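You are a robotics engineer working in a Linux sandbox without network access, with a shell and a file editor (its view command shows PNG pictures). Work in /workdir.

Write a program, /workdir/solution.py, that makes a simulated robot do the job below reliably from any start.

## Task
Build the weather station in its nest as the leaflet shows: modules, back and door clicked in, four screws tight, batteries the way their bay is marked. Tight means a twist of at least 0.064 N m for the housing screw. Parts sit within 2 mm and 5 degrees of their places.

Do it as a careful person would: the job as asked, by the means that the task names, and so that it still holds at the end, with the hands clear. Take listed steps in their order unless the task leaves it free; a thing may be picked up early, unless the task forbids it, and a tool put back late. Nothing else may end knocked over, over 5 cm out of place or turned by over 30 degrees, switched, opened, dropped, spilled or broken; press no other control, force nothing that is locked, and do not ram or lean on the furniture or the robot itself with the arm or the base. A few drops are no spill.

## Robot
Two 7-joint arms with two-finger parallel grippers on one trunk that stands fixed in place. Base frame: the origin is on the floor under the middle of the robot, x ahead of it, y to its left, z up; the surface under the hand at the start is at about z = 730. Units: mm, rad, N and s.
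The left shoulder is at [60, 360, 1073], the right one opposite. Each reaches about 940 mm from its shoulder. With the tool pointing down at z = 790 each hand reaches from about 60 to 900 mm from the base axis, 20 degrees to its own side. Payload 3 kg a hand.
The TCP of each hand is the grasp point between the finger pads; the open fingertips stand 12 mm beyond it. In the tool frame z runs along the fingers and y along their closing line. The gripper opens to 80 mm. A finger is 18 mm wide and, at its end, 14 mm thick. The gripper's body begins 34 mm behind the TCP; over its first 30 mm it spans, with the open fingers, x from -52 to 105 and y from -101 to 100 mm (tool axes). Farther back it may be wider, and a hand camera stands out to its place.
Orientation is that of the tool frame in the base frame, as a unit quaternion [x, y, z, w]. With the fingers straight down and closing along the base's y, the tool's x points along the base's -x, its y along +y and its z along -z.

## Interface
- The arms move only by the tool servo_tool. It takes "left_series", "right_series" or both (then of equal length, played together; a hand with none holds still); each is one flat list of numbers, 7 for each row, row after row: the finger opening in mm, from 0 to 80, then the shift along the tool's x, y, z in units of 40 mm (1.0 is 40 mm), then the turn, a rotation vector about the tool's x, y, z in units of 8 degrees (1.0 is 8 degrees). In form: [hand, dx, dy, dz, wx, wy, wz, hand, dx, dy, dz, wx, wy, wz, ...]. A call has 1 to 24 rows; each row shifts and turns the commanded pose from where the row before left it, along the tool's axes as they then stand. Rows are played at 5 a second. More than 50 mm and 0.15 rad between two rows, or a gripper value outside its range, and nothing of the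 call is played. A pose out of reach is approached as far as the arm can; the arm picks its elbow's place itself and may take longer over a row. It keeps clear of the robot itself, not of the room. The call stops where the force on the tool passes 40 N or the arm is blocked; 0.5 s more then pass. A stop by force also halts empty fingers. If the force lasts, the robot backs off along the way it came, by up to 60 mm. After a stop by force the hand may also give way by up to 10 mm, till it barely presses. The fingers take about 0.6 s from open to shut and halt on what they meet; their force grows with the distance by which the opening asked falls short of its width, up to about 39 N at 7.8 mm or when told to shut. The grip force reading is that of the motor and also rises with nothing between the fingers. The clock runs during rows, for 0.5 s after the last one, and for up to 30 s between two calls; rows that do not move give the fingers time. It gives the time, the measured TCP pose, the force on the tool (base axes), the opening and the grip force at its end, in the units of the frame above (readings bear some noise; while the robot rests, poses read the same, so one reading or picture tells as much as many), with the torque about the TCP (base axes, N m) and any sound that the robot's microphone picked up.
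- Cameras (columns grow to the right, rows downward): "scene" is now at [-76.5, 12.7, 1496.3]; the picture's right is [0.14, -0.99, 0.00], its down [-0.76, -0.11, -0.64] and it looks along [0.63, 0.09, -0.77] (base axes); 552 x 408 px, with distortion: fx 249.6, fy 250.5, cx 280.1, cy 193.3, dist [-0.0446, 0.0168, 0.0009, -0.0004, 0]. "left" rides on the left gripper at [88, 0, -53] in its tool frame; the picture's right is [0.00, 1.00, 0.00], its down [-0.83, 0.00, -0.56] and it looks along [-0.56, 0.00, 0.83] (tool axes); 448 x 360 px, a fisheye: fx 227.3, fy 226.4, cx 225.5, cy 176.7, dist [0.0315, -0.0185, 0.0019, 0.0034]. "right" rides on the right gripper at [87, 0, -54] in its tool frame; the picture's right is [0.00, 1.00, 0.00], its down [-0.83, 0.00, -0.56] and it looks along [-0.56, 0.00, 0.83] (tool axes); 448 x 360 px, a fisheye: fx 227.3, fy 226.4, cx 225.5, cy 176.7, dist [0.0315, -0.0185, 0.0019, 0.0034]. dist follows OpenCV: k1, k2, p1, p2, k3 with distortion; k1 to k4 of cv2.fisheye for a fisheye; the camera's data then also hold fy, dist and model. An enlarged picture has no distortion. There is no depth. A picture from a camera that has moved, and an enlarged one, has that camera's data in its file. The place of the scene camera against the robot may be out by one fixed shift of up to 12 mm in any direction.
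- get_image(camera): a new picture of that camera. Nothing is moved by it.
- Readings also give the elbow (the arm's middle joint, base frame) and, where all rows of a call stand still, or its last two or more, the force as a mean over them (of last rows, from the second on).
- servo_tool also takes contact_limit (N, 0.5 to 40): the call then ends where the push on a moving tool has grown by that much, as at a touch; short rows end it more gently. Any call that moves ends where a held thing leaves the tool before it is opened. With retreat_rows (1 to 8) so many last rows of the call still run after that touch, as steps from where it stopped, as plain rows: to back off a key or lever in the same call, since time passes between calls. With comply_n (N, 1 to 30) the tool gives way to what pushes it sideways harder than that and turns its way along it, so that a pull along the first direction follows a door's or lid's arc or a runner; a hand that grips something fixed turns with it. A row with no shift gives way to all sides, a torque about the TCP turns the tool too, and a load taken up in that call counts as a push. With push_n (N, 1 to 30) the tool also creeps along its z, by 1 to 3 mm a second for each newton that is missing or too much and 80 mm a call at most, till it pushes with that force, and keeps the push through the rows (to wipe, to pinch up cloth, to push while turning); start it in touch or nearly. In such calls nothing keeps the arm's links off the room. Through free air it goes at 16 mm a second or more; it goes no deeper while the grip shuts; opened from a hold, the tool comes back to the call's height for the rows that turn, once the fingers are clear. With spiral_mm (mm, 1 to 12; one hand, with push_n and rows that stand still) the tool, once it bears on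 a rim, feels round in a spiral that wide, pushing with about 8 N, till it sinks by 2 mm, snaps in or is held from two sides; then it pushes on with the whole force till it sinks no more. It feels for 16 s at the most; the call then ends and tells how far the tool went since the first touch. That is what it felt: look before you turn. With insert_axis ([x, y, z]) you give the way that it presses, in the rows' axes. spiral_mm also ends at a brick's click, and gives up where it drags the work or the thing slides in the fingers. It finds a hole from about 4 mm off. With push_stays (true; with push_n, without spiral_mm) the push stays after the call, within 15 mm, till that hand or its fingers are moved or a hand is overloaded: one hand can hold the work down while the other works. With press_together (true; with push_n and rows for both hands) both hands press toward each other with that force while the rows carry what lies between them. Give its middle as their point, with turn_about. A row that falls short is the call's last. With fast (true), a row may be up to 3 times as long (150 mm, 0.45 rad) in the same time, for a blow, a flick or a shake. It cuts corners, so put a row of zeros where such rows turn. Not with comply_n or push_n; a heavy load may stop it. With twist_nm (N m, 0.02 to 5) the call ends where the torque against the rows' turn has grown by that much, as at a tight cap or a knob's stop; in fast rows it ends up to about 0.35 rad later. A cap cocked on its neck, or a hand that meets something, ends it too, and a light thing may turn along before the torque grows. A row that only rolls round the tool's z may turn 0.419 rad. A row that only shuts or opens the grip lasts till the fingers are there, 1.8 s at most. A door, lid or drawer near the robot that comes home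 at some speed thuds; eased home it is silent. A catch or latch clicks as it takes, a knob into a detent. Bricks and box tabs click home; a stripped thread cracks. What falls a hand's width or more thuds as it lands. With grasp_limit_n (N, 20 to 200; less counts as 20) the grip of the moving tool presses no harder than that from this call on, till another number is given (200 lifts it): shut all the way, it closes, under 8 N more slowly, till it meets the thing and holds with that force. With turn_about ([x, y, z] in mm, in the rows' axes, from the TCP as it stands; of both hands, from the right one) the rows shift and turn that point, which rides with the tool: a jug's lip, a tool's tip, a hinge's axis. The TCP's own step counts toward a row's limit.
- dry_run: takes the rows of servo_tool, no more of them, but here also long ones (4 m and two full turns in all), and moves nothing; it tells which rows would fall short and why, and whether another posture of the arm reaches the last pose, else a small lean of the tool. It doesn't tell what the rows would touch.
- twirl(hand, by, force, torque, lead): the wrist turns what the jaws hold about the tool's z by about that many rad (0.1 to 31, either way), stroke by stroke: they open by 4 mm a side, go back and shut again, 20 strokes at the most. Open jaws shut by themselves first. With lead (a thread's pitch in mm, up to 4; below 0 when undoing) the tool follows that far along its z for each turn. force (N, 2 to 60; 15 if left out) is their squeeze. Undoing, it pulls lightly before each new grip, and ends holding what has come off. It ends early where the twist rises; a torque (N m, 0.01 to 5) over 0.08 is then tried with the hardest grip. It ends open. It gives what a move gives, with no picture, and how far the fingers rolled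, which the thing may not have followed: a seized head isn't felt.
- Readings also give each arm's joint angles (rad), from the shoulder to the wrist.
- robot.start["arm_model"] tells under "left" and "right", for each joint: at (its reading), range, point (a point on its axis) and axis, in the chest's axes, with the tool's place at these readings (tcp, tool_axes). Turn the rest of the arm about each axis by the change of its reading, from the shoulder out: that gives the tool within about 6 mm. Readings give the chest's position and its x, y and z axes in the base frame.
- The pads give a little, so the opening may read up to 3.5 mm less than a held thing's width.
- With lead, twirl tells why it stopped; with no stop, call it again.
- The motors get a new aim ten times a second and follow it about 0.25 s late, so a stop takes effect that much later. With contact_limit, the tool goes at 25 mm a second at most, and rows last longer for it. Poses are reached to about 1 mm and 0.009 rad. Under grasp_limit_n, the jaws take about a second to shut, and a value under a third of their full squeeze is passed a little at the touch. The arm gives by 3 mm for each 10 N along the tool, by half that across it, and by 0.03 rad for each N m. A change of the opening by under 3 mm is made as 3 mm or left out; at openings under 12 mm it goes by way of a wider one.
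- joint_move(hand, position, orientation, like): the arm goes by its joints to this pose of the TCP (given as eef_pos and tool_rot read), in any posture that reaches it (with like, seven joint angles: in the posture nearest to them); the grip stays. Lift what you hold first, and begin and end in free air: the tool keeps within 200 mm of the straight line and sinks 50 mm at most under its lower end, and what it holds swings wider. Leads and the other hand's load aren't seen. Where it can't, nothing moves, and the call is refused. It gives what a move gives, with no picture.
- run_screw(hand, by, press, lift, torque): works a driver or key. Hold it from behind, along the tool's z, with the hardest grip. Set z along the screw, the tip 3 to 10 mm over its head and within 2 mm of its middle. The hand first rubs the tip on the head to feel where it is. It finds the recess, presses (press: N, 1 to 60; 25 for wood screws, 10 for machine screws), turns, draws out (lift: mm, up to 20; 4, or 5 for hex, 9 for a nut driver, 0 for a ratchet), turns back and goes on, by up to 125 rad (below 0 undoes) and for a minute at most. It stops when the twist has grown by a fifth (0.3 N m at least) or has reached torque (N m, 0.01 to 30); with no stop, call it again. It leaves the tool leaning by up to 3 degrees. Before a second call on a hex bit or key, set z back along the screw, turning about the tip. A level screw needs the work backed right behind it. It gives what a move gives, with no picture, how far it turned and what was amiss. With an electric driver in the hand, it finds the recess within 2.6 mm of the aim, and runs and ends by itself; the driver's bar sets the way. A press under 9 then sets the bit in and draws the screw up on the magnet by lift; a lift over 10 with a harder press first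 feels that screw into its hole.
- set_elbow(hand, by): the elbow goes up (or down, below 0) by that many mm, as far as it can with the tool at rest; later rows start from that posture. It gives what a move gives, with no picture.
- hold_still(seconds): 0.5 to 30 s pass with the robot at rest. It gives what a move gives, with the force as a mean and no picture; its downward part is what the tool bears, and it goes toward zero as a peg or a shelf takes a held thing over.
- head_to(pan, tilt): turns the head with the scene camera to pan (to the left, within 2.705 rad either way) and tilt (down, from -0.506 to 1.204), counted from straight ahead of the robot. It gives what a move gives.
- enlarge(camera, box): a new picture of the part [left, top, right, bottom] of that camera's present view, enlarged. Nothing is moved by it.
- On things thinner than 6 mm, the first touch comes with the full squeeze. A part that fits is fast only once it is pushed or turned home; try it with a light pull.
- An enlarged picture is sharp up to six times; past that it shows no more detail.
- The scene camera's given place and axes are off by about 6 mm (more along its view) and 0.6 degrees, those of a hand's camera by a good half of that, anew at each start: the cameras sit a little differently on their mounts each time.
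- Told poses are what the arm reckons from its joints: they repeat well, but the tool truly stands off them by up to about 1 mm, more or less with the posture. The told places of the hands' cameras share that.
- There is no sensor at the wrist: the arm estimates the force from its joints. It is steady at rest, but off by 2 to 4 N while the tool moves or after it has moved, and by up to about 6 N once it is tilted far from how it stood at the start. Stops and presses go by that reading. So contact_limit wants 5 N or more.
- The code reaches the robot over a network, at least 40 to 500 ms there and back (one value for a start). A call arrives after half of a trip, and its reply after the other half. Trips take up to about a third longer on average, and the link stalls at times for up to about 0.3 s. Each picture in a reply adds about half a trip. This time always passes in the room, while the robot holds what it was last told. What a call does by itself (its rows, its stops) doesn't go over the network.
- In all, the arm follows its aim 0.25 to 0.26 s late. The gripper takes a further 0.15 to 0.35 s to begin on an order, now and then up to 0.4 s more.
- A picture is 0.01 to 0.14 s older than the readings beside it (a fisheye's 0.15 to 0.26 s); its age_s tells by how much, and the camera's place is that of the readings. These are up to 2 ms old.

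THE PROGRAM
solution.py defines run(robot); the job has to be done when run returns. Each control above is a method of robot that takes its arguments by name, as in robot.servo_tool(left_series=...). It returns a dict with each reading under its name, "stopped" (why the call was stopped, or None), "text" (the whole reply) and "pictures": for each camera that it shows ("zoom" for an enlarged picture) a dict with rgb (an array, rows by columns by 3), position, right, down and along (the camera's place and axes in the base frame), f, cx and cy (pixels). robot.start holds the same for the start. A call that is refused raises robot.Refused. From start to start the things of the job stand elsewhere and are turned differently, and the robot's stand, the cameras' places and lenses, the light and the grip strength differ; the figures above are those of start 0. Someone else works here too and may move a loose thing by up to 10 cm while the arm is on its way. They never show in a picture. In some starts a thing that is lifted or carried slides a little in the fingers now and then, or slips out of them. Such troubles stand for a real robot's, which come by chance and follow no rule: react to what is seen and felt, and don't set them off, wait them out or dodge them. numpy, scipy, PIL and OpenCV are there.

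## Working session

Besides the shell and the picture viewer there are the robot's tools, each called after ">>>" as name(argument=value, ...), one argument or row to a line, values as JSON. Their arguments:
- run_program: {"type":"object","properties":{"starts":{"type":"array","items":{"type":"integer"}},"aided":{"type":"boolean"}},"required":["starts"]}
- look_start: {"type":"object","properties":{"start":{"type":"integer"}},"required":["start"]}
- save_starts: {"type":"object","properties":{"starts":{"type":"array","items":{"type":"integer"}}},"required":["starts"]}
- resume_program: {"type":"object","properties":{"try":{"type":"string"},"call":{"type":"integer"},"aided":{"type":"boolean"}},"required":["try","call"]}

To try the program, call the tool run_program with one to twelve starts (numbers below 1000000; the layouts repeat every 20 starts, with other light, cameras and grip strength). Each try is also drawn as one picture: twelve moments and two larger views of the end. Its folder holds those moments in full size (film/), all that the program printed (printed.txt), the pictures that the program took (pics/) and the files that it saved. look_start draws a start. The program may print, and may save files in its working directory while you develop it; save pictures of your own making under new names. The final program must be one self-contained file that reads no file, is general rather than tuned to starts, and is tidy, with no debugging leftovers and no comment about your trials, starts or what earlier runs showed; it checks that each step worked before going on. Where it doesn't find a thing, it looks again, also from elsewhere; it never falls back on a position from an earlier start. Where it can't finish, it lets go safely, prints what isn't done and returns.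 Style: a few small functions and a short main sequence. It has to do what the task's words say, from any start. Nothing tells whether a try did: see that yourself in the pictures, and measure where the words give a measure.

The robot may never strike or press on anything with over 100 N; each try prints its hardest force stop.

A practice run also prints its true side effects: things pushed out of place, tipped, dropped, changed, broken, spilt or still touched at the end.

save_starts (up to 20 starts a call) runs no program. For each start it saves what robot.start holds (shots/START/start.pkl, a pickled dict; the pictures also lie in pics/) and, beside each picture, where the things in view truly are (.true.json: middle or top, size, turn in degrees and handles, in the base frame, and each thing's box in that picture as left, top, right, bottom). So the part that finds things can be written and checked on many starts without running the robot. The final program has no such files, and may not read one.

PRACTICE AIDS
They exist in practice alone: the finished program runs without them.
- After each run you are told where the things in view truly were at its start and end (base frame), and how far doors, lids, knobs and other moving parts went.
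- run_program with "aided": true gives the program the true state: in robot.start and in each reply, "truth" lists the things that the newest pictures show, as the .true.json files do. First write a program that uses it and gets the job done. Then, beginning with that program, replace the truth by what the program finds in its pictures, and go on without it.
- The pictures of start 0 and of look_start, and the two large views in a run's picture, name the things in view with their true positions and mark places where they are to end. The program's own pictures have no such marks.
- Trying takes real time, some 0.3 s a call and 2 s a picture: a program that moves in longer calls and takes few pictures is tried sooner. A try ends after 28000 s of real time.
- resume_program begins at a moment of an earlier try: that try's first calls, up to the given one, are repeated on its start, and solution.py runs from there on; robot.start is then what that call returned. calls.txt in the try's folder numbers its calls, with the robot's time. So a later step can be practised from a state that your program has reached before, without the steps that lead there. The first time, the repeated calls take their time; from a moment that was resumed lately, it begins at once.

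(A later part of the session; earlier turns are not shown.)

View /workdir/dev/m.png

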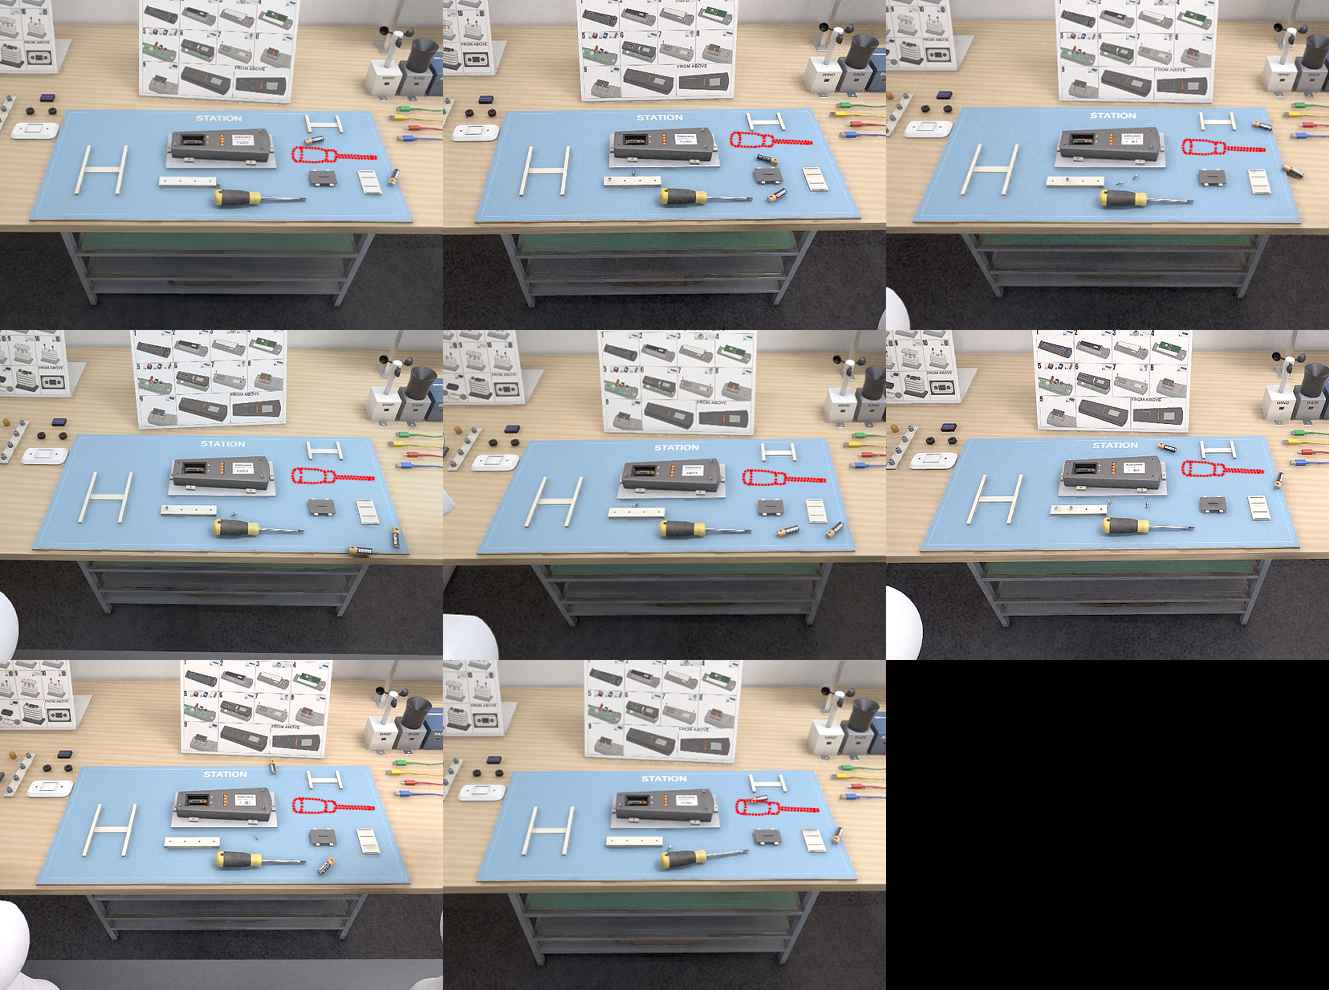

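```bash
cd /workdir && ls && wc -l src/*.py && cat build.py && awk 'length>120' src/*.py | head
```

```text
build.py
dev
pics
runs
shots
solution.py
src
src_bak1
src_bak10
src_bak11
src_bak2
src_bak3
src_bak4
src_bak5
src_bak6
src_bak7
src_bak8
src_bak9
start0
truth.txt
   73 src/a_poses.py
  100 src/b_shapes.py
  328 src/c_vision.py
  109 src/d_parts.py
  319 src/e_robot.py
  242 src/f_find.py
  395 src/g_handle.py
  201 src/h_job.py
 1767 total
"""build.py [dev [key=value ...]]"""
import glob, sys
text = "\n\n".join(open(f).read().rstrip("\n") + "\n" for f in sorted(glob.glob("/workdir/src/*.py")))
if len(sys.argv) > 1:
    o = dict(SKIP=0, STOP=99, KEEP=0, CAP=3600, DROP=0, STATE=None, FROM=None, EXTRA=None)
    o.update(a.split("=", 1) for a in sys.argv[2:])
    if o["FROM"]:
        line = [l for l in open(f"/workdir/runs/{o['FROM']}/log.txt") if f" MOUNT {o['SKIP']} " in l][0]
        o["STATE"] = line.split(" state ")[1].strip(); print("resume at call", line.split()[0])
    text += "\n" + "".join(f"{k} = {o[k]}\n" for k in ("SKIP", "STOP", "KEEP", "STATE", "CAP", "DROP")) + open("/workdir/dev/shim.py").read()
    if o["EXTRA"]: text += open(o["EXTRA"]).read()
open("/workdir/solution.py", "w").write(text)
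compile(text, "solution.py", "exec"); print(len(text.splitlines()), "lines")
```

```bash
cd /workdir && cat src/g_handle.py
```

```text
# ------------------------------------------------- handling things

@dataclass
class Way:
    """A way to pick a part up; placer is the arm that will then fit it, if it needn't be shifted first."""
    part: Part
    shape: list
    pose: np.ndarray
    grip: Grip
    arm: Arm
    pitch: float
    placer: Arm = None

    @property
    def tool(self):
        tips = self.pose @ self.grip.tips
        corner = 9 * abs(np.sin(np.radians(self.pitch)))
        return at(z=corner) @ hand_at(tips[:3, 3], yaw_of(tips)) @ turn(y=self.pitch) @ at(z=-TIP)

    @property
    def last_grip(self):
        return self.grip if self.grip.role == "fit" else self.part.grips[0]


def placing_tool(arm, part, held, goal):
    """The tool's pose that brings a part held like this to the goal, the easiest way round."""
    turns = (0, 180) if part.spin <= 180 else (0,)
    return min((goal @ turn(z=yaw) @ inv(held) for yaw in turns), key=arm.twist)


def planned_tool(arm, way, goal):
    return placing_tool(arm, way.part, at(z=TIP) @ inv(way.last_grip.tips), goal)


def shifting_grips(seen):
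    """Grips from above all round a part, whichever way it lies, in which both pads meet it where it is widest."""
    corners = apply(seen.pose, corners_of(seen.shape))
    heading = np.degrees(np.arctan2(seen.pose[1, 0], seen.pose[0, 0]))
    for yaw in range(0, 360, 10):
        frame = hand_at((*seen.middle[:2], corners[:, 2].min() + 1), heading + yaw)
        x, y, z = apply(inv(frame), corners).T
        sides = x[y < y.min() + 0.5], x[y > y.max() - 0.5]
        for along in np.linspace(-1, 1, 7) * (0.3 * np.ptp(x) + 4):
            if np.ptp(y) < 70 and all(side.min() - 6.5 < along < side.max() + 6.5 for side in sides):
                tips = frame @ at(along, (y.min() + y.max()) / 2)
                yield Grip("shift", inv(seen.pose) @ tips, 0, np.ptp(y) + 9, max(np.ptp(z) / 2, 1.5))


def ways_to_take(cell, part, seen, goal, margin=0):
    grips = [(grip, spin) for grip in part.grips for spin in range(0, 360, part.spin)]
    for (grip, spin), arm in itertools.product(grips + [(grip, 0) for grip in shifting_grips(seen)], cell.arms):
        pose = seen.pose @ turn(z=spin)
        upright = -(pose @ grip.tips)[2, 2]
        ways = (Way(part, seen.shape, pose, grip, arm, pitch) for pitch in (0, 10, -10, 20, -20, 30, -30))
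        if way := upright > 0.9 and next((way for way in ways if arm.reaches(way.tool, margin)), None):
            placer, least = {"fit": (arm, 0.99), "pass": (arm.other, 0.96)}.get(grip.role, (None, 2))
            if upright > least and not way.pitch and placer.reaches(planned_tool(placer, way, goal)):
                way.placer = placer
            yield way


def ways_far_back(cell, part, seen, goal):
    """Ways to a part between the things that stand behind the mat: the bench must be bare under the hand."""
    cell.park()
    view = cell.head.look(square(seen.middle, 180), 0)
    view.hide(seen.shape, seen.pose)
    for way in ways_to_take(cell, part, seen, goal, -80):
        under = np.vstack([square((x, y, TABLE), 12) for x, y, _ in apply(way.tool, way.arm.outline())])
        behind = under[under[:, 0] > cell.station[0, 3] + 190]
        if not len(behind) or share_of([view], behind, "wood") == 1:
            yield way


def finger_room(way, height):
    """Points in the room that the open fingers need at this height over their tips; they thicken upward."""
    offsets = way.grip.opening / 2 + np.linspace(-1, 15 + 0.56 * height, 9)
    return apply(way.tool, [(x, y, TIP - height) for x in range(-10, 11, 5) for y in np.r_[offsets, -offsets]])


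def crowding(way, views):
    """The share of the room for the fingers that other things take up."""
    cell, tips = way.arm.cell, finger_room(way, 0)
    knuckles = np.vstack([finger_room(way, height) for height in (8, 16, 24, 32)])
    bottom = apply(way.pose, corners_of(way.shape))[:, 2].min()
    for name, other in cell.last_seen.items():
        points = apply(inv(other.pose), knuckles)
        inside = [((points > solid.corners.min(0)) & (points < solid.corners.max(0))).all(1) for solid in other.shape]
        if name != way.part.name and np.any(inside):
            return 0.5
    low = [colour for colour, top in (("wood", 0), ("mat", MAT - 2), ("cream", MAT + 10)) if top < bottom + 4]
    return 1 - share_of(views, tips, *low) + (bottom < MAT + 4) * in_nest(cell, tips, 6).mean()


def effort(way, views, goals):
    """Lower for ways that lead straight to the goals, with room for the fingers and an easy wrist."""
    tool, placer, cell = way.tool, way.placer, way.arm.cell
    failures = sum((tool[:3, 1] @ other[:3, 1]) ** 4 for other in cell.blocked if norm((tool - other)[:3, 3]) < 15)
    crowded = crowding(way, views)
    cost = (min(10 * np.sqrt(crowded), 4.5) + 10 * crowded + 4 * failures + abs(way.pitch) / 20
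            + (way.arm.twist(tool) / 180) ** 4)
    if not placer:
        off_middle = norm((apply(tool, (0, 0, TIP)) - middle_of(way.shape, way.pose))[:2])
        return cost + 2 + way.arm.stretch(tool) / 1000 + way.grip.opening / 100 + off_middle / 25
    ends = [planned_tool(placer, way, goal) for goal in goals]
    return (cost + (placer.twist(ends[0]) / 180) ** 4 + max(map(placer.stretch, [tool, *ends])) / 1000
            + 0.5 * np.mean([not placer.reaches(end) for end in ends]))


def way_out(cell, point):
    """The shift that gives the fingers room: away from the station's end or side, or from within it to its middle."""
    x, y, _ = apply(inv(cell.station), point)
    shift = (0, 45 * np.sign(y)) if abs(y) > 118 else (45 * np.sign(x), 0) if abs(x) > 25 else (-x, 0)
    return cell.station[:3, :2] @ shift


def is_by_driver(cell, point):
    seen = cell.last_seen.get(driver.name)
    return seen and norm(apply(seen.pose, DRIVER_SPINE) - point, axis=1).min() < 60


def choose(cell, part, goals):
    """Finds a part and a way to bring it to the first goal; if it lies badly, it is moved elsewhere first."""
    for _ in range(4):
        seen, views = find(cell, part)
        ways = list(ways_to_take(cell, part, seen, goals[0]))
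        failures = sum(norm(tool[:2, 3] - seen.middle[:2]) < extent(seen.shape)[1] + 10 for tool in cell.blocked)
        if part is screw and failures > 1 and is_by_driver(cell, seen.middle):
            persist(cell, clear_driver_away)
            continue
        if in_nest(cell, seen.middle, 40) and seen.shape is not RACKED and (failures > 2 or not ways):
            drag(cell, seen.middle, way_out(cell, seen.middle))
            continue
        if not (ways := ways or list(ways_far_back(cell, part, seen, goals[0]))):
            cell.last_seen[f"out of reach at {seen.middle}"] = cell.last_seen.pop(part.name)
            continue
        way = min(ways, key=lambda way: effort(way, views, goals))
        if way.placer and not in_nest(cell, seen.middle):
            return way
        spots = free_spots(cell, part, seen.pose)
        take(way)
        lay_aside(way.arm, spots)
    raise Trouble(f"the {part.name} can't be brought to lie well")


def drag(cell, point, shift, angle=0.0):
    """Sets the shut fingers on the part that lies at this point, and draws it along, turning by the angle."""
    arm = min(cell.arms, key=lambda arm: norm(point - arm.shoulder))
    tool = hand_at(point + TIP * UP, arm.easy_yaw(at(*point)))
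    arm.grip(0)
    arm.travel(arm.over(tool))
    arm.lower(tool, 25)
    arm.play([np.r_[shift @ tool[:3, :3] / 40, 0, 0, -angle / 8] / 20] * 20, push_n=6)
    arm.rise()
    cell.blocked.clear()


def take(way):
    """Measures the part anew from where the hand will grip it, and lifts it."""
    arm, part = way.arm, way.part
    arm.grip(way.grip.opening)
    views = close_views(arm, way.shape, way.pose, yaw_of(way.tool))
    before = middle_of(way.shape, way.pose)
    way.pose, quality = fit(views, way.shape, way.pose, leeway(way.shape) * 0.6)
    if quality < 0.25 or norm(middle_of(way.shape, way.pose) - before) > 6:
        raise Trouble(f"the {part.name} is no longer where it was")
    arm.travel(arm.over(way.tool))
    arm.cell.blocked.append(way.tool)
    height = np.ptp(apply(way.pose, corners_of(part.shape))[:, 2])
    if arm.lower(way.tool, max(height + 10, 32)) > way.grip.slack or norm(arm.reading("contact_force")[:2]) > 10:
        raise Trouble(f"the fingers have no room at the {part.name}")
    arm.close_on(part, way.grip, way.pose)
    arm.cell.blocked.pop()
    if arm.cell.latched:
        raise Trouble(f"the {part.name} has clicked in after all")
    arm.cell.first_taken.setdefault(part.name, way)
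    arm.rise()
    arm.check_load()


def free_spots(cell, part, pose=None, spine=np.zeros((1, 3))):
    """Spots of bare mat, each with the room that there is round it, or round a spine of points counted from it."""
    cell.park()
    view = cell.head.look(apply(cell.station, [(x, y, -7) for x in (-190, 150) for y in (-420, 420)]), 60)
    if pose is not None:
        view.hide(part.shape, pose)
    radii = np.arange(3, extent(part.shape)[1] + 45 - norm(spine[0]), 3)
    rings = [np.vstack([prism("", disc(radius, x, y), 0).corners for x, y, _ in spine]) for radius in radii]
    spots = [apply(cell.station, (x, y, -7)) for x in range(-150, 101, 25) for y in range(-375, 376, 25)]
    shares = np.array([[share_of([view], spot + ring, "mat") for ring in rings] for spot in spots])
    return list(zip(spots, np.cumprod(shares ** len(spine), axis=1).mean(1)))


def set_down(arm, spots):
    """Lays the load on the freest spot that both hands reach."""
    def tool_at(spot):
        tool = hand_at(spot, arm.easy_yaw(at(*spot))) @ turn(y=np.clip(-rotvec(arm.load.slip)[1], -18, 18))
        return at(z=arm.overhang(tool)) @ tool

    def cost(choice):
        stretch = max(hand.stretch(tool_at(choice[0])) for hand in arm.cell.arms)
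        return -choice[1] + max(stretch - 600, 0) / 10000 + (stretch > 690)

    lay(arm, tool_at(min(spots, key=cost)[0]))


def clear_driver_away(cell):
    """Lays the screwdriver, turned as it is, on the freest strip of the mat."""
    way = choose(cell, driver, [cell.station @ at(z=50)])
    spine = apply(way.pose, DRIVER_SPINE)
    choices = [(at(*(spot - spine.mean(0))[:2]) @ way.tool, room)
               for spot, room in free_spots(cell, driver, spine=spine - spine.mean(0))]
    take(way)
    lay(way.arm, max(choices, key=lambda choice: choice[1] + way.arm.reaches(choice[0], 15))[0])
    cell.blocked.clear()


def lay(arm, tool):
    """Lowers the load till it lies, about where the tool has this pose, and lets go."""
    arm.travel(arm.over(tool))
    arm.lower(at(z=-1) @ tool, 14)
    let_go(arm)
    arm.rise()


def let_go(arm):
    arm.cell.last_seen[arm.load.part.name] = Sighting(arm.load.part.shape, arm.pose @ arm.load.pose)
    arm.release()


def hand_over(giver, grip):
    """The hand with the grip for passing is held level; the other one meets it from above, or from across."""
    taker, part = giver.other, giver.load.part
    level_arm, level_grip = (taker, grip) if grip.role == "pass" else (giver, giver.load.grip)
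    level = turn(x=-90 * level_arm.side) @ hand_at((0, 0, 0), -90 * level_arm.side)
    meeting = giver.in_the_open(at(z=930)) @ level @ inv(level_grip.tips)
    giver.travel(meeting @ inv(giver.load.pose))
    giver.move(meeting @ inv(giver.load.pose))
    pose = giver.pose @ giver.load.pose
    tool = pose @ grip.tips @ at(z=-TIP)
    taker.grip(grip.opening)
    taker.travel(tool @ at(z=-60))
    try:
        if taker.lower(tool, 20, -tool[:3, 2]) > grip.slack:
            raise Trouble(f"the fingers have no room at the {part.name}")
        taker.close_on(part, grip, pose)
        giver.release()
    finally:
        empty = giver if taker.load else taker
        empty.go(empty.pose @ at(x=8))
        empty.go(empty.pose @ at(z=-60))
        empty.park()


def fetch(way):
    take(way)
    if way.placer is not way.arm:
        hand_over(way.arm, way.last_grip)


def put_back(arm):
    """Lays the load down where it lay at first."""
    way = arm.cell.first_taken[arm.load.part.name]
    if arm.wound_up:
        arm.park()
    arm.check_load()
    if arm.load.on_end:
        hand_over(arm, driver.grips[-1])
        arm = arm.other
    tool = way.pose @ inv(arm.load.pose)
    if arm.load.grip.role != "fit":
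        tool = hand_at((*tool[:2, 3], MAT + arm.overhang(DOWN)), yaw_of(tool))
    lay(arm, tool)


def lay_aside(arm, spots=None):
    """Long things go back where they came from, if they lay well there; others go onto a free spot."""
    if arm.load.on_end or (is_long(arm.load.part.shape) and arm.cell.first_taken[arm.load.part.name].placer):
        put_back(arm)
    else:
        set_down(arm, spots or free_spots(arm.cell, arm.load.part))


def bring_over(arm, goal):
    """Carries the load over its goal; gives the tool's pose that puts it there.

    The load is checked askew, so that the edges of the housing aren't taken for its own; the door, which has
    the back's colour, in front of the station."""
    part = arm.load.part
    tool = at(x=-75 * (part is door)) @ placing_tool(arm, part, arm.load.pose, goal)
    arm.travel(arm.over(min((tool @ turn(z=yaw) for yaw in (-15, 15)), key=arm.twist)))
    clear = arm.check_load()
    slip = arm.load.slip
    if not clear or abs(slip[0, 3]) > 5 or abs(slip[2, 3]) > 3 or norm(rotvec(slip)) > 7:
        raise Trouble(f"the {part.name} has slid in the fingers")
    tool = placing_tool(arm, part, arm.load.pose, goal)
    arm.go(arm.over(tool))
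    return tool


@dataclass
class Placing:
    """The hand that has been down at a seat with its part, its yaw there, and the strokes made on a screw."""
    arm: Arm
    yaw: float
    strokes: int = 0
    failed: bool = False


def insert(arm, goal):
    """Lowers the load into its seat; where it is held up, it is lifted and aimed anew."""
    part, cell = arm.load.part, arm.cell
    cell.clicked = False
    for aside in [(0, 0)] * 2 + disc(0.8)[::6] + disc(1.6)[2::4]:
        tool = at(*aside, part.stop - 1.5) @ bring_over(arm, goal)
        cell.placing = Placing(arm, yaw_of(tool))
        if arm.lower(tool, 16) - 1.5 < part.slack or cell.clicked:
            return
    raise Trouble(f"the {part.name} does not go in")


def slant_in(arm, goal):
    """Lowers a battery plus end first, and slides that end up to the wall so that the other one clears the rim."""
    insert(arm, goal @ at(z=-2.2) @ turn(x=7))
    arm.move(at(*goal[:3, 2] * 4.8) @ arm.pose)


def lift_out(cell, goal):
    """Grips a battery by its minus end, which hangs on the bay's rim; from there it can't be pressed home."""
    tips = [hand_at(apply(goal, (0, 0, -19)) + 11 * UP, yaw) for yaw in (-90, 90)]
    arm = min(cell.arms, key=lambda arm: arm.stretch(tips[0]))
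    tips, pose = min(tips, key=arm.twist), at(z=7) @ goal @ turn(x=17)
    arm.grip(64)
    arm.travel(arm.over(tips))
    arm.lower(tips @ at(z=-TIP), 20)
    arm.close_on(battery, Grip("shift", inv(pose) @ tips, 0, 64), pose)


def click_home(arm, seat, goal):
    """Presses a part home with the shut fingers; tells whether it clicked, which it may do only as they leave."""
    tips = goal @ inv(seat.pose) @ seat.press
    tool = min((tips @ turn(z=yaw) @ at(z=-TIP) for yaw in (0, 180)), key=arm.twist)
    arm.rise()
    arm.grip(0)
    arm.travel(arm.over(tool))
    if arm.lower(tool, 16) > 8 and seat.part is battery:
        arm.rise()
        lift_out(arm.cell, goal)
    else:
        arm.press()
        arm.rise()
    return arm.cell.clicked


def thread(placing, goal):
    """Turns a screw most of the way in with the fingers, three quarters of a turn at a time."""
    arm, tool = placing.arm, hand_at(goal[:3, 3] + (14.5 + TIP) * UP, placing.yaw)
    if norm((arm.pose - tool)[:3, 3]) > 10:
        arm.grip(16)
        arm.travel(arm.over(tool))
        arm.lower(tool, 14)
    while placing.strokes < 6:
        arm.roll(arm.wrist - 135, 23)
        arm.go(hand_at(tool[:3, 3], yaw_of(arm.pose)))
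        arm.grip(0)
        if not 4.5 < arm.width < 9:
            return False
        placing.strokes += 1
        arm.roll(270, 15)
        arm.release()
    return True


def settle(arm, yaw, part, goal):
    """Tells whether a part without a catch is seen to lie in its seat, and square.

    A panel that hangs on the seat's rim can't be gripped there, so it is drawn toward the seat, and downhill;
    if it lies askew, by the end that is farthest out."""
    shape = part.shape
    asides = [(0, 0, 0)] + [(*xy, 3) for xy in disc(4)[::6]] + [(*xy, 8) for xy in disc(9)[::3] if part in PANELS]
    for _ in range(8):
        arm.rise()
        arm.grip(50)
        views = close_views(arm, shape, goal, yaw)
        pose = best_fit(views, shape, [goal @ at(*aside) for aside in asides], np.array([2, 2, 1.5, 1, 1, 2]), 1)[0]
        offsets = apply(pose - goal, corners_of(shape))
        seen = agreement(views, shape, pose) > 0.35
        seated = norm(offsets.mean(0)[:2]) < 2.7 and offsets[:, 2].max() < 3.6
        if seated or not seen or part not in PANELS:
            return seen and seated
        askew, slope = rotvec(inv(goal) @ pose)[2], pose[:2, 2]
        spots = [(0, y, 1.5) for y in ((-50, 50) if abs(askew) > 1 else (0,))]
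        spot = max(spots, key=lambda spot: abs(apply(pose - goal, spot)[0]))
        shift = 2.5 * slope / (norm(slope) + 0.02) - apply(pose - goal, spot)[:2]
        drag(arm.cell, apply(pose, spot), np.r_[shift, 0], -askew)
    return False
```

```bash
cd /workdir && cat src/h_job.py
```

```text
# ------------------------------------------------- the job

def free_hands(cell):
    """Lifts the hands from the work, and lays down whatever they hold."""
    for arm in cell.arms:
        if arm.load:
            arm.grip(0)
            if not arm.holds() or cell.latched:
                let_go(arm)
        arm.rise()
    for arm in cell.arms:
        if arm.load:
            lay_aside(arm)


def persist(cell, step, *arguments):
    """Does a step, and begins it anew when something goes wrong."""
    for _ in range(18):
        try:
            free_hands(cell)
            if any(arm.wound_up for arm in cell.arms):
                cell.park()
            result, cell.wary = step(cell, *arguments), False
            return result
        except Trouble as trouble:
            print(f"Trying again: {trouble}.")
    raise Lost("it went wrong again and again")


def place(cell, seat):
    """Fetches a part and leaves it in its seat."""
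    part, goal = seat.part, cell.station @ seat.base.pose @ seat.pose
    way = choose(cell, part, [goal])
    goal = locate(way.placer, seat, yaw_of(planned_tool(way.placer, way, goal)))
    fetch(way)
    (slant_in if part is battery else insert)(way.placer, goal)
    way.placer.release()
    cell.last_seen[part.name] = Sighting(part.shape, goal, score=part is not screw)


def fasten(cell, seat):
    """Makes the part fast that ought to lie in the seat; tells whether it is."""
    goal = cell.station @ seat.base.pose @ seat.pose
    if seat.part is screw:
        return thread(cell.placing, goal)
    if seat.press is None:
        return settle(cell.placing.arm, cell.placing.yaw, seat.part, goal)
    return cell.clicked or click_home(cell.placing.arm, seat, goal)


def mount(cell, seat):
    """Fits a part. Where an attempt before may have left or dropped one in the seat, that is tried first."""
    part, pose = seat.part, seat.base.pose @ seat.pose
    if not (part in PANELS and part.name in cell.first_taken and settle(cell.arms[0], -90, part, cell.station @ pose)):
        if not cell.placing or (cell.placing.failed and not cell.latched):
            place(cell, seat)
        if not fasten(cell, seat):
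            cell.placing.failed, cell.clicked = True, False
            raise Trouble(f"the {part.name} is not fast in its seat")
    cell.placing = None
    cell.seated.append((part, pose))
    cell.last_seen.pop(part.name, None)
    del cell.first_taken[part.name]


def drive(arm, seat, aside, turned):
    """Sets the bit on a screw and turns it; gives why that ended, if it did before all turns were made.

    The dark bit is first measured beside the station, where the bench is bright."""
    beside = arm.cell.station @ at(-85, seat.pose[1, 3])
    yaw = arm.easy_yaw(beside) + 30 + turned
    hover(arm, beside[:3, 3], yaw)
    if not arm.check_load([(0, 0, 5)]) or norm(arm.load.pose[:2, 3]) > 12 or arm.load.slip[2, 3] > 10:
        raise Trouble("the screwdriver has slid in the fingers")
    over_head = apply(locate(arm, seat, yaw), (0, 0, 16 + 7))
    arm.lower(hand_at(over_head, yaw) @ at(aside) @ at(*-arm.load.pose[:3, 3]), 3)
    return arm.cell.call("run_screw", hand=arm.name, by=15, press=10, lift=4, torque=0.08)["stopped"]


def tighten(arm, seat):
    """Drives a screw till the twist rises; where the bit misses its recess, it is turned and shifted a little."""
    aims = [(0, 0), (0, 25), (-1.5, -20), (1.5, 0), (0, -20)]
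    for _ in range(10):
        stopped = drive(arm, seat, *aims[0])
        if "twist has grown" in str(stopped):
            return
        aims = aims[bool(stopped):]
        if not aims:
            break
    raise Trouble("a screw does not come tight")


def tighten_all(cell, loose):
    """Tightens those of the loose screws that one hand reaches."""
    goals = [cell.station @ seat.base.pose @ seat.pose @ at(z=20) for seat in loose]
    way = choose(cell, driver, goals)
    fetch(way)
    for seat, goal in list(zip(loose, goals)):
        if way.placer.reaches(planned_tool(way.placer, way, goal)):
            tighten(way.placer, seat)
            loose[:] = [other for other in loose if other is not seat]


def return_driver(cell):
    """Sees to it that the screwdriver lies where it lay at first."""
    ends = [(0, 0, 0), (0, 0, 200)]
    for _ in range(3):
        way = choose(cell, driver, [cell.station @ at(z=50)])
        if norm(apply(way.pose, ends) - apply(cell.first_taken[driver.name].pose, ends), axis=1).max() < 25:
            return
        take(way)
        put_back(way.arm)
    raise Trouble("the screwdriver is not in its place")


def battery_seats(cell):
    """Reads the bay's marks: the plus end of each cell goes where its picture is copper."""
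    bay = cell.station @ IN_BACK.pose @ at(0, BAY_Y, 7)
    arm = min(cell.arms, key=lambda arm: arm.stretch(bay @ DOWN))
    hover(arm, bay[:3, 3], -90 * arm.side, 40, at(x=-75))
    view = arm.look(bay[:3, 3], 40)
    seats = []
    for x in BAY_X:
        ends = [apply(bay, [(x + dx, end * y, 0) for dx in range(-4, 5) for y in range(8, 20)]) for end in (-1, 1)]
        copper = [np.nanmean(view.sample(view.project(end)[None])[..., 2]) for end in ends]
        if not abs(copper[0] - copper[1]) > 0.1:
            raise Trouble("the marks in the bay can't be read")
        pose = at(x, BAY_Y, 14.5) @ turn(z=180 * np.argmax(copper)) @ turn(x=90)
        seats.append(Seat(battery, IN_BACK, pose, hand_at((x - 2 * np.sign(x), BAY_Y, 21.5), 0)))
    return seats


def straighten(cell):
    """Slides the station with its nest back to where it stood at first, if the work has shifted it.

    The hand aims a little beyond, because the arm gives."""
    arm, holes = cell.arms[0], [(*hole, 0) for hole in HOLES]
    holds = [IN_BACK.pose @ grip.tips @ at(z=-TIP) for grip in back.grips]
    held = min(holds, key=lambda hold: arm.twist(cell.origin @ hold))
    arm.grip(80)
    for tolerance in (1.3, 1.5, 1.7, 1.9):
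        locate(arm, Seat(back, IN_BACK, at()), yaw_of(cell.origin @ held))
        if norm((apply(cell.station, holes) - apply(cell.origin, holes))[:, :2], axis=1).max() < tolerance:
            return
        arm.travel(arm.over(cell.station @ held))
        if arm.lower(cell.station @ held, 28) < 2:
            arm.grip(0)
            *aside, height = (cell.station - cell.origin)[:3, 3]
            cell.station = at(z=height) @ cell.origin
            arm.move(at(*aside / -(norm(aside) + 0.5)) @ cell.station @ held)
            arm.grip(80)
    raise Trouble("the station is not back in its place")


def find_station(cell):
    persist(cell, get_bearings)


def fit_housing(cell):
    for seat in HOUSING_SEATS:
        persist(cell, mount, seat)


def fit_screws(cell):
    persist(cell, find, driver)
    for seat in SCREW_SEATS:
        persist(cell, mount, seat)
    loose = list(SCREW_SEATS)
    while loose:
        persist(cell, tighten_all, loose)
    try:
        persist(cell, return_driver)
    except Lost as reason:
        print(f"The screwdriver is not put back, because {reason}.")


def fit_batteries(cell):
    for seat in persist(cell, battery_seats) + [DOOR_SEAT]:
        persist(cell, mount, seat)


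def finish(cell):
    persist(cell, straighten)


def run(robot):
    cell = Cell(robot)
    stages = [("finding the station", find_station), ("the inner parts and the back", fit_housing),
              ("the screws", fit_screws), ("the batteries and the door", fit_batteries), ("squaring up", finish)]
    try:
        while stages:
            stages[0][1](cell)
            stages.pop(0)
        print("The weather station is built.")
    except (Trouble, Lost, robot.Refused) as reason:
        print(f"Stopped, because {reason}. Not done: {'; '.join(name for name, _ in stages)}.")
    try:
        free_hands(cell)
        cell.park()
    except (Trouble, robot.Refused) as reason:
        print(f"The hands are not parked, because {reason}.")
```

```bash
cd /workdir && cat src/a_poses.py src/b_shapes.py src/d_parts.py
```

```text
import contextlib
import copy
import itertools
from dataclasses import dataclass

import cv2
import numpy as np
from scipy.ndimage import gaussian_filter1d
from scipy.spatial.transform import Rotation

inv, norm = np.linalg.inv, np.linalg.norm


class Trouble(Exception):
    """A step did not work out, and may be tried again."""


class Lost(Exception):
    """The job can't go on."""


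# ------------------------------------------------- poses: 4x4, in mm and degrees

def at(x=0.0, y=0.0, z=0.0):
    T = np.eye(4)
    T[:3, 3] = x, y, z
    return T


def turn(x=0.0, y=0.0, z=0.0):
    """A rotation, given by its rotation vector."""
    T = np.eye(4)
    T[:3, :3] = Rotation.from_rotvec([x, y, z], degrees=True).as_matrix()
    return T


def nudge(six):
    return at(*six[:3]) @ turn(*six[3:])


def rotvec(T):
    return Rotation.from_matrix(T[:3, :3]).as_rotvec(degrees=True)


def apply(T, points):
    return np.asarray(points, float) @ T[:3, :3].T + T[:3, 3]


def wrap(angle, middle=0.0):
    return (angle - middle + 180) % 360 - 180 + middle


def lean_and_yaw(T):
    """Splits a rotation into a yaw and a following lean about a level axis."""
    axis = np.cross([0, 0, 1], T[:3, 2])
    lean = axis / (norm(axis) + 1e-9) * np.degrees(np.arctan2(norm(axis), T[2, 2]))
    rest = turn(*-lean) @ T
    return lean, np.degrees(np.arctan2(rest[1, 0], rest[0, 0]))


def yaw_of(tool):
    return lean_and_yaw(tool @ DOWN)[1]


def hand_at(point, yaw):
    """The tool pointing down; at yaw 0 it closes along y, its camera toward the robot."""
    return at(*point) @ turn(z=yaw) @ DOWN


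DOWN = turn(y=180)
UP = np.array([0.0, 0.0, 1.0])


# ------------------------------------------------- what things look like
# A shape is a list of convex solids of one colour each. Its frame is the station's (y along
# it toward the battery bay, z up), with the origin in the middle of its underside.

COLOURS = dict(black=(44, 44, 46), grey=(90, 88, 89), white=(213, 215, 216), steel=(144, 146, 147),
               brass=(172, 170, 149), copper=(184, 134, 85), orange=(137, 79, 46), red=(166, 80, 79),
               pink=(230, 173, 189), yellow=(230, 186, 92), green=(48, 100, 63), blue=(54, 77, 144),
               zinc=(112, 118, 130), nickel=(125, 123, 120), cream=(216, 212, 200), mat=(125, 162, 195),
               wood=(218, 190, 152), mirror=(np.nan,) * 3)
SPREADS = dict(black=(0.3, 0.25), white=(0.2, 0.08), nickel=(0.22, 0.1), cream=(0.16, 0.08), mat=(0.4, 0.065),
               wood=(0.4, 0.065))
BENCH = "mat", "wood", "cream"


@dataclass
class Solid:
    colour: str
    corners: np.ndarray


def prism(colour, outline, *levels):
    return Solid(colour, np.array([(x, y, z) for z in levels for x, y in outline], float))


def lathe(colour, *rings, squareness=2.0):
    """A round solid, or a squarish one, through rings of (radius, z)."""
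    section = np.array(disc(1)) / norm(disc(1), squareness, axis=1, keepdims=True)
    return Solid(colour, np.array([(x, y, z) for radius, z in rings for x, y in radius * section]))


def tin(outline, bottom, top):
    """A metal body: its sides mirror what is near, so only its top has a known look."""
    return [prism("mirror", outline, bottom, top), prism("steel", outline, top)]


def rect(width, length, x=0.0, y=0.0):
    return [(x + i * width / 2, y + j * length / 2) for i in (-1, 1) for j in (-1, 1)]


def disc(radius, x=0.0, y=0.0):
    return [(x + radius * np.cos(a), y + radius * np.sin(a)) for a in np.arange(24) * np.pi / 12]


def mirrored(half):
    return [(side * x, y) for x, y in half for side in (-1, 1)]


def socket(colour, width, length, y):
    """The four walls on the board round a module of this size."""
    walls = [rect(width + 4, 1.5, 0, y + side * (length / 2 + 1.25)) for side in (-1, 1)]
    walls += [rect(1.5, length + 4, side * (width / 2 + 1.25), y) for side in (-1, 1)]
    return [prism(colour, wall, 1.6, 5.3) for wall in walls]


def corners_of(shape):
    return np.vstack([solid.corners for solid in shape])


HOLES = [(-28, -96), (28, -96), (-18, 106), (18, 106)]
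CASE = mirrored([(6, -117.4), (17, -116.1), (29, -113.4), (40.5, -109.3), (42.3, -106.3), (29.3, 112.2),
                 (28.2, 116.2), (23, 117.5)])
PANEL = mirrored([(24.9, -76.8), (17.4, 76.8)])

FRONT = ([prism("grey", CASE, 3, 13.7)] + [prism("grey", disc(3.8, *hole), 14, 31.9) for hole in HOLES]
         + [prism("yellow", disc(2.85, *hole), 31.9) for hole in HOLES])
NEST = [prism("white", rect(111, 259), -2.6, 0)] + FRONT
FLOOR = [prism("black", rect(130, 1600, -273), -15)]
GLASS = [prism("mirror", PANEL, 0, 3), prism("black", PANEL, 3), prism("pink", rect(42.2, 5.2, 0, -71.6), 3),
         prism("white", rect(14.1, 30.1, 0, -35), 3)]
BACKLIGHT = [prism("white", PANEL, 0, 3), prism("yellow", rect(43.8, 6.1, 0, -74.2), 3)]
SPEAKER = [prism("brass", disc(13), 0, 2.8), *tin(disc(7.4), 2.8, 13), prism("black", disc(4.9), 13)]
BOARD = [prism("green", rect(55, 146), 0, 1.6), prism("black", rect(12, 12, 0, 55), 1.6, 2.4),
         *socket("white", 14, 14, -56), *socket("white", 30, 18, -28.1), *socket("black", 40, 12, 1),
         *tin(rect(18, 18, 0, 26), 1.6, 11.5)]
PRESSURE = [prism("black", rect(13.8, 13.8), 0, 7.8), prism("red", rect(13.8, 13.8), 7.8, 9.3),
            *tin(disc(3), 9.3, 11.5)]
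RADIO = [prism("black", rect(29.8, 17.8), 0, 6.2), prism("blue", rect(29.8, 17.8), 6.2, 7.7),
         *tin(rect(11, 10, -6.5), 7.7, 10.8), prism("mirror", rect(6, 17, 9), 7.7, 14)]
KEYS = [prism("orange", rect(39.4, 11.8), 0, 12.6)] + [prism("orange", rect(6, 6, 9.75 * k - 14.6), 12.6, 20.5)
                                                       for k in range(4)]
BACK = [prism("grey", CASE, 0, 22.2), prism("white", rect(34.1, 50.2, 0, -51.9), 24),
        prism("black", rect(39, 59.8, 0, 67), 24)] + [prism("black", disc(2.3, *hole), 24) for hole in HOLES]
SCREW = [lathe("zinc", (1.15, 0), (1.9, 0.9), (1.9, 11.8)), lathe("zinc", (3.5, 11.8), (3.5, 15), (2.8, 16))]
RACKED = [prism("nickel", disc(1.9), 7, 11.8), Solid("nickel", SCREW[1].corners)]
BATTERY = [prism("black", disc(7.1), -24.6, 7.7), prism("copper", disc(7.1), 7.7, 23.1),
           prism("mirror", disc(7.1), -24.6), prism("mirror", disc(7.1), 23.1), prism("mirror", disc(2.7), 23.1, 25.3)]
DOOR = [prism("grey", rect(37.8, 58.9), 0, 2), prism("grey", rect(2.5, 24), 2, 6)]
DRIVER = [lathe("black", (0.6, 0), (2.6, 4), (2.6, 14)), prism("steel", disc(2.75), 14, 103),
          lathe("yellow", (11, 103), (12.4, 106), (12.6, 112), (12.3, 126), squareness=2.6),
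          lathe("grey", (12.3, 126), (15.5, 145), (15.9, 155), (15.9, 187), squareness=2.6),
          lathe("yellow", (15.9, 187), (15.7, 196), (12.2, 201), (7, 203), squareness=2.6)]
DRIVER_SPINE = [(0, 0, z) for z in range(15, 191, 25)]


def fingers(opening):
    """What the hand itself hides from its camera, in the tool frame."""
    pads = [rect(19, 16, 0, side * (opening / 2 + 7.5)) for side in (-1, 1)]
    arms = [rect(24, 36, 0, side * (opening / 2 + 23)) for side in (-1, 1)]
    return ([prism("black", pad, -8, 12.5) for pad in pads] + [prism("steel", arm, -34, -6) for arm in arms]
            + [prism("steel", rect(40, 200), -40, -33)])
# ------------------------------------------------- how each part is handled

@dataclass
class Grip:
    """Where the fingertips go on a part, to "fit" it, to "pass" it to the other hand, or only to "shift" it.

    width is the opening that is read in the hold; slack, how much higher the fingers may be held up."""
    role: str
    tips: np.ndarray
    width: float
    opening: float
    slack: float = 2.0


def fitting(point, yaw, width, frame=np.eye(4)):
    """A grip from above, with the hand either way round."""
    return [Grip("fit", frame @ hand_at(point, yaw + flip), width, min(width + 11, 80)) for flip in (0, 180)]


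def tipped(along, tilt):
    """The level frame at this point of the z axis of a part that lies tipped about its x."""
    return at(z=along) @ turn(x=-tilt)


def passing(tilt, along, depth, width, yaws=(-90,), slack=1.5):
    """A grip from above on a tipped part, which leaves room for the grip that fits it."""
    return [Grip("pass", tipped(along, tilt) @ hand_at((0, 0, -depth), yaw), width, width + 11, slack) for yaw in yaws]


def resting(shape, *tilts):
    """The shape's poses over the origin of a level top, tipped about its x by these angles."""
    outlines = [apply(turn(x=tilt), corners_of(shape))[:, 1:] for tilt in tilts]
    return [(shape, at(0, -(yz.min(0) + yz.max(0))[0] / 2, -yz[:, 1].min()) @ turn(x=tilt))
            for yz, tilt in zip(outlines, tilts)]


@dataclass
class Part:
    """stop: how far over its seat the part is let go; slack: how much higher it may be held up and yet be in.

    spin: the smallest turn about its z that leaves it the same.
    rests: the ways it may be laid out, each with what is then seen; tumbles: further ways after a fall."""
    name: str
    shape: list
    grips: list
    stop: float
    slack: float
    spin: int = 360
    rests: list = None
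    tumbles: tuple = ()


glass = Part("display glass", GLASS, fitting((0, -4.7, 0.5), 90, 42.2), 10, 1.7)
backlight = Part("backlight", BACKLIGHT, fitting((0, -4.7, 0.5), 90, 42.2), 7, 1.7)
PANELS = glass, backlight
speaker = Part("speaker", SPEAKER,
               fitting((0, 0, 9.2), 0, 13) + passing(119, -5, 7, 25) + passing(180, 4, 0, 25),
               0, 2.1, spin=30, tumbles=(119, 180))
board = Part("main board", BOARD, fitting((0, 26, 3), 90, 17.2), 0, 2)
keys = Part("key block", KEYS,
            fitting((0, 0, 6), 90, 38.7) + passing(90, -5, 4, 38.7) + passing(180, 8, 0, 11, (0,)),
            0, 1.7, spin=180, tumbles=(90, 180))
radio = Part("radio module", RADIO,
             fitting((0, 0, 5), 90, 29) + passing(90, -5.8, 6, 29) + passing(-90, -5.8, 6, 29, (90,))
             + passing(180, 6, 0, 17, (0, 180)),
             1, 1.4, tumbles=(90, -90, 180))
pressure = Part("pressure module", PRESSURE,
                fitting((0, 0, 5.4), 90, 13.2) + passing(90, -5.5, 5, 13.2) + passing(180, 3, 0, 13.2, (0,)),
                1, 1.4, spin=90, rests=resting(PRESSURE, 0, 90), tumbles=(180,))
back = Part("back", BACK, fitting((0, 10, 10), 90, 71), 1.5, 0.9)
screw = Part("screw", SCREW,
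             fitting((0, 0, 11.8), 90, 6) + passing(80, -2, 1.2, 2) + passing(180, 7, 0, 2, (0,)),
             4, 2.4, spin=30, rests=[(RACKED, at(z=4))] + resting(SCREW, 80), tumbles=(0, 180))
battery = Part("battery", BATTERY, fitting((0, 0, -1.8), 90, 12.8, tipped(0, 90)),
               15.3, 1.5, rests=resting(BATTERY, 90))
door = Part("battery door", DOOR, fitting((0, 0, 2.6), 90, 2), 1.3, 1.5)
driver = Part("screwdriver", DRIVER, fitting((0, 0, 162.5), 90, 33.2) + passing(86.5, 126, 12, 28, slack=7.5),
              0, 0, spin=90, rests=resting(DRIVER, 86.5))


@dataclass
class Base:
    """What a part is fitted to, and its pose in the station."""
    shape: list
    pose: np.ndarray


@dataclass
class Seat:
    """A part's pose on its base, and where the fingertips are when they have clicked it home."""
    part: Part
    base: Base
    pose: np.ndarray
    press: np.ndarray = None


IN_FRONT, ON_BOARD, IN_BACK = Base(FRONT, at()), Base(BOARD, at(0, -3.15, 12.2)), Base(BACK, at(z=11))
HOUSING_SEATS = [
    Seat(glass, IN_FRONT, at(0, 15, 3.5)),
    Seat(backlight, IN_FRONT, at(0, 15, 6.5)),
    Seat(speaker, IN_FRONT, at(0, -96, 4)),
    Seat(board, IN_FRONT, ON_BOARD.pose),
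    Seat(keys, ON_BOARD, at(0, 1, 1.6)),
    Seat(radio, ON_BOARD, at(0, -28, 1.6), hand_at((0, -28, 13.6), 90)),
    Seat(pressure, ON_BOARD, at(0, -55.9, 1.6), hand_at((0, -55.9, 13.6), 90)),
    Seat(back, IN_FRONT, IN_BACK.pose, hand_at((0, 20, 35), 90))]
SCREW_SEATS = [Seat(screw, IN_BACK, at(*hole, 12)) for hole in HOLES]
DOOR_SEAT = Seat(door, IN_BACK, at(0, 66.6, 21.7), hand_at((0, 66.6, 27.7), 0))
BAY_X, BAY_Y = (-9.1, 9.1), 66.5
```

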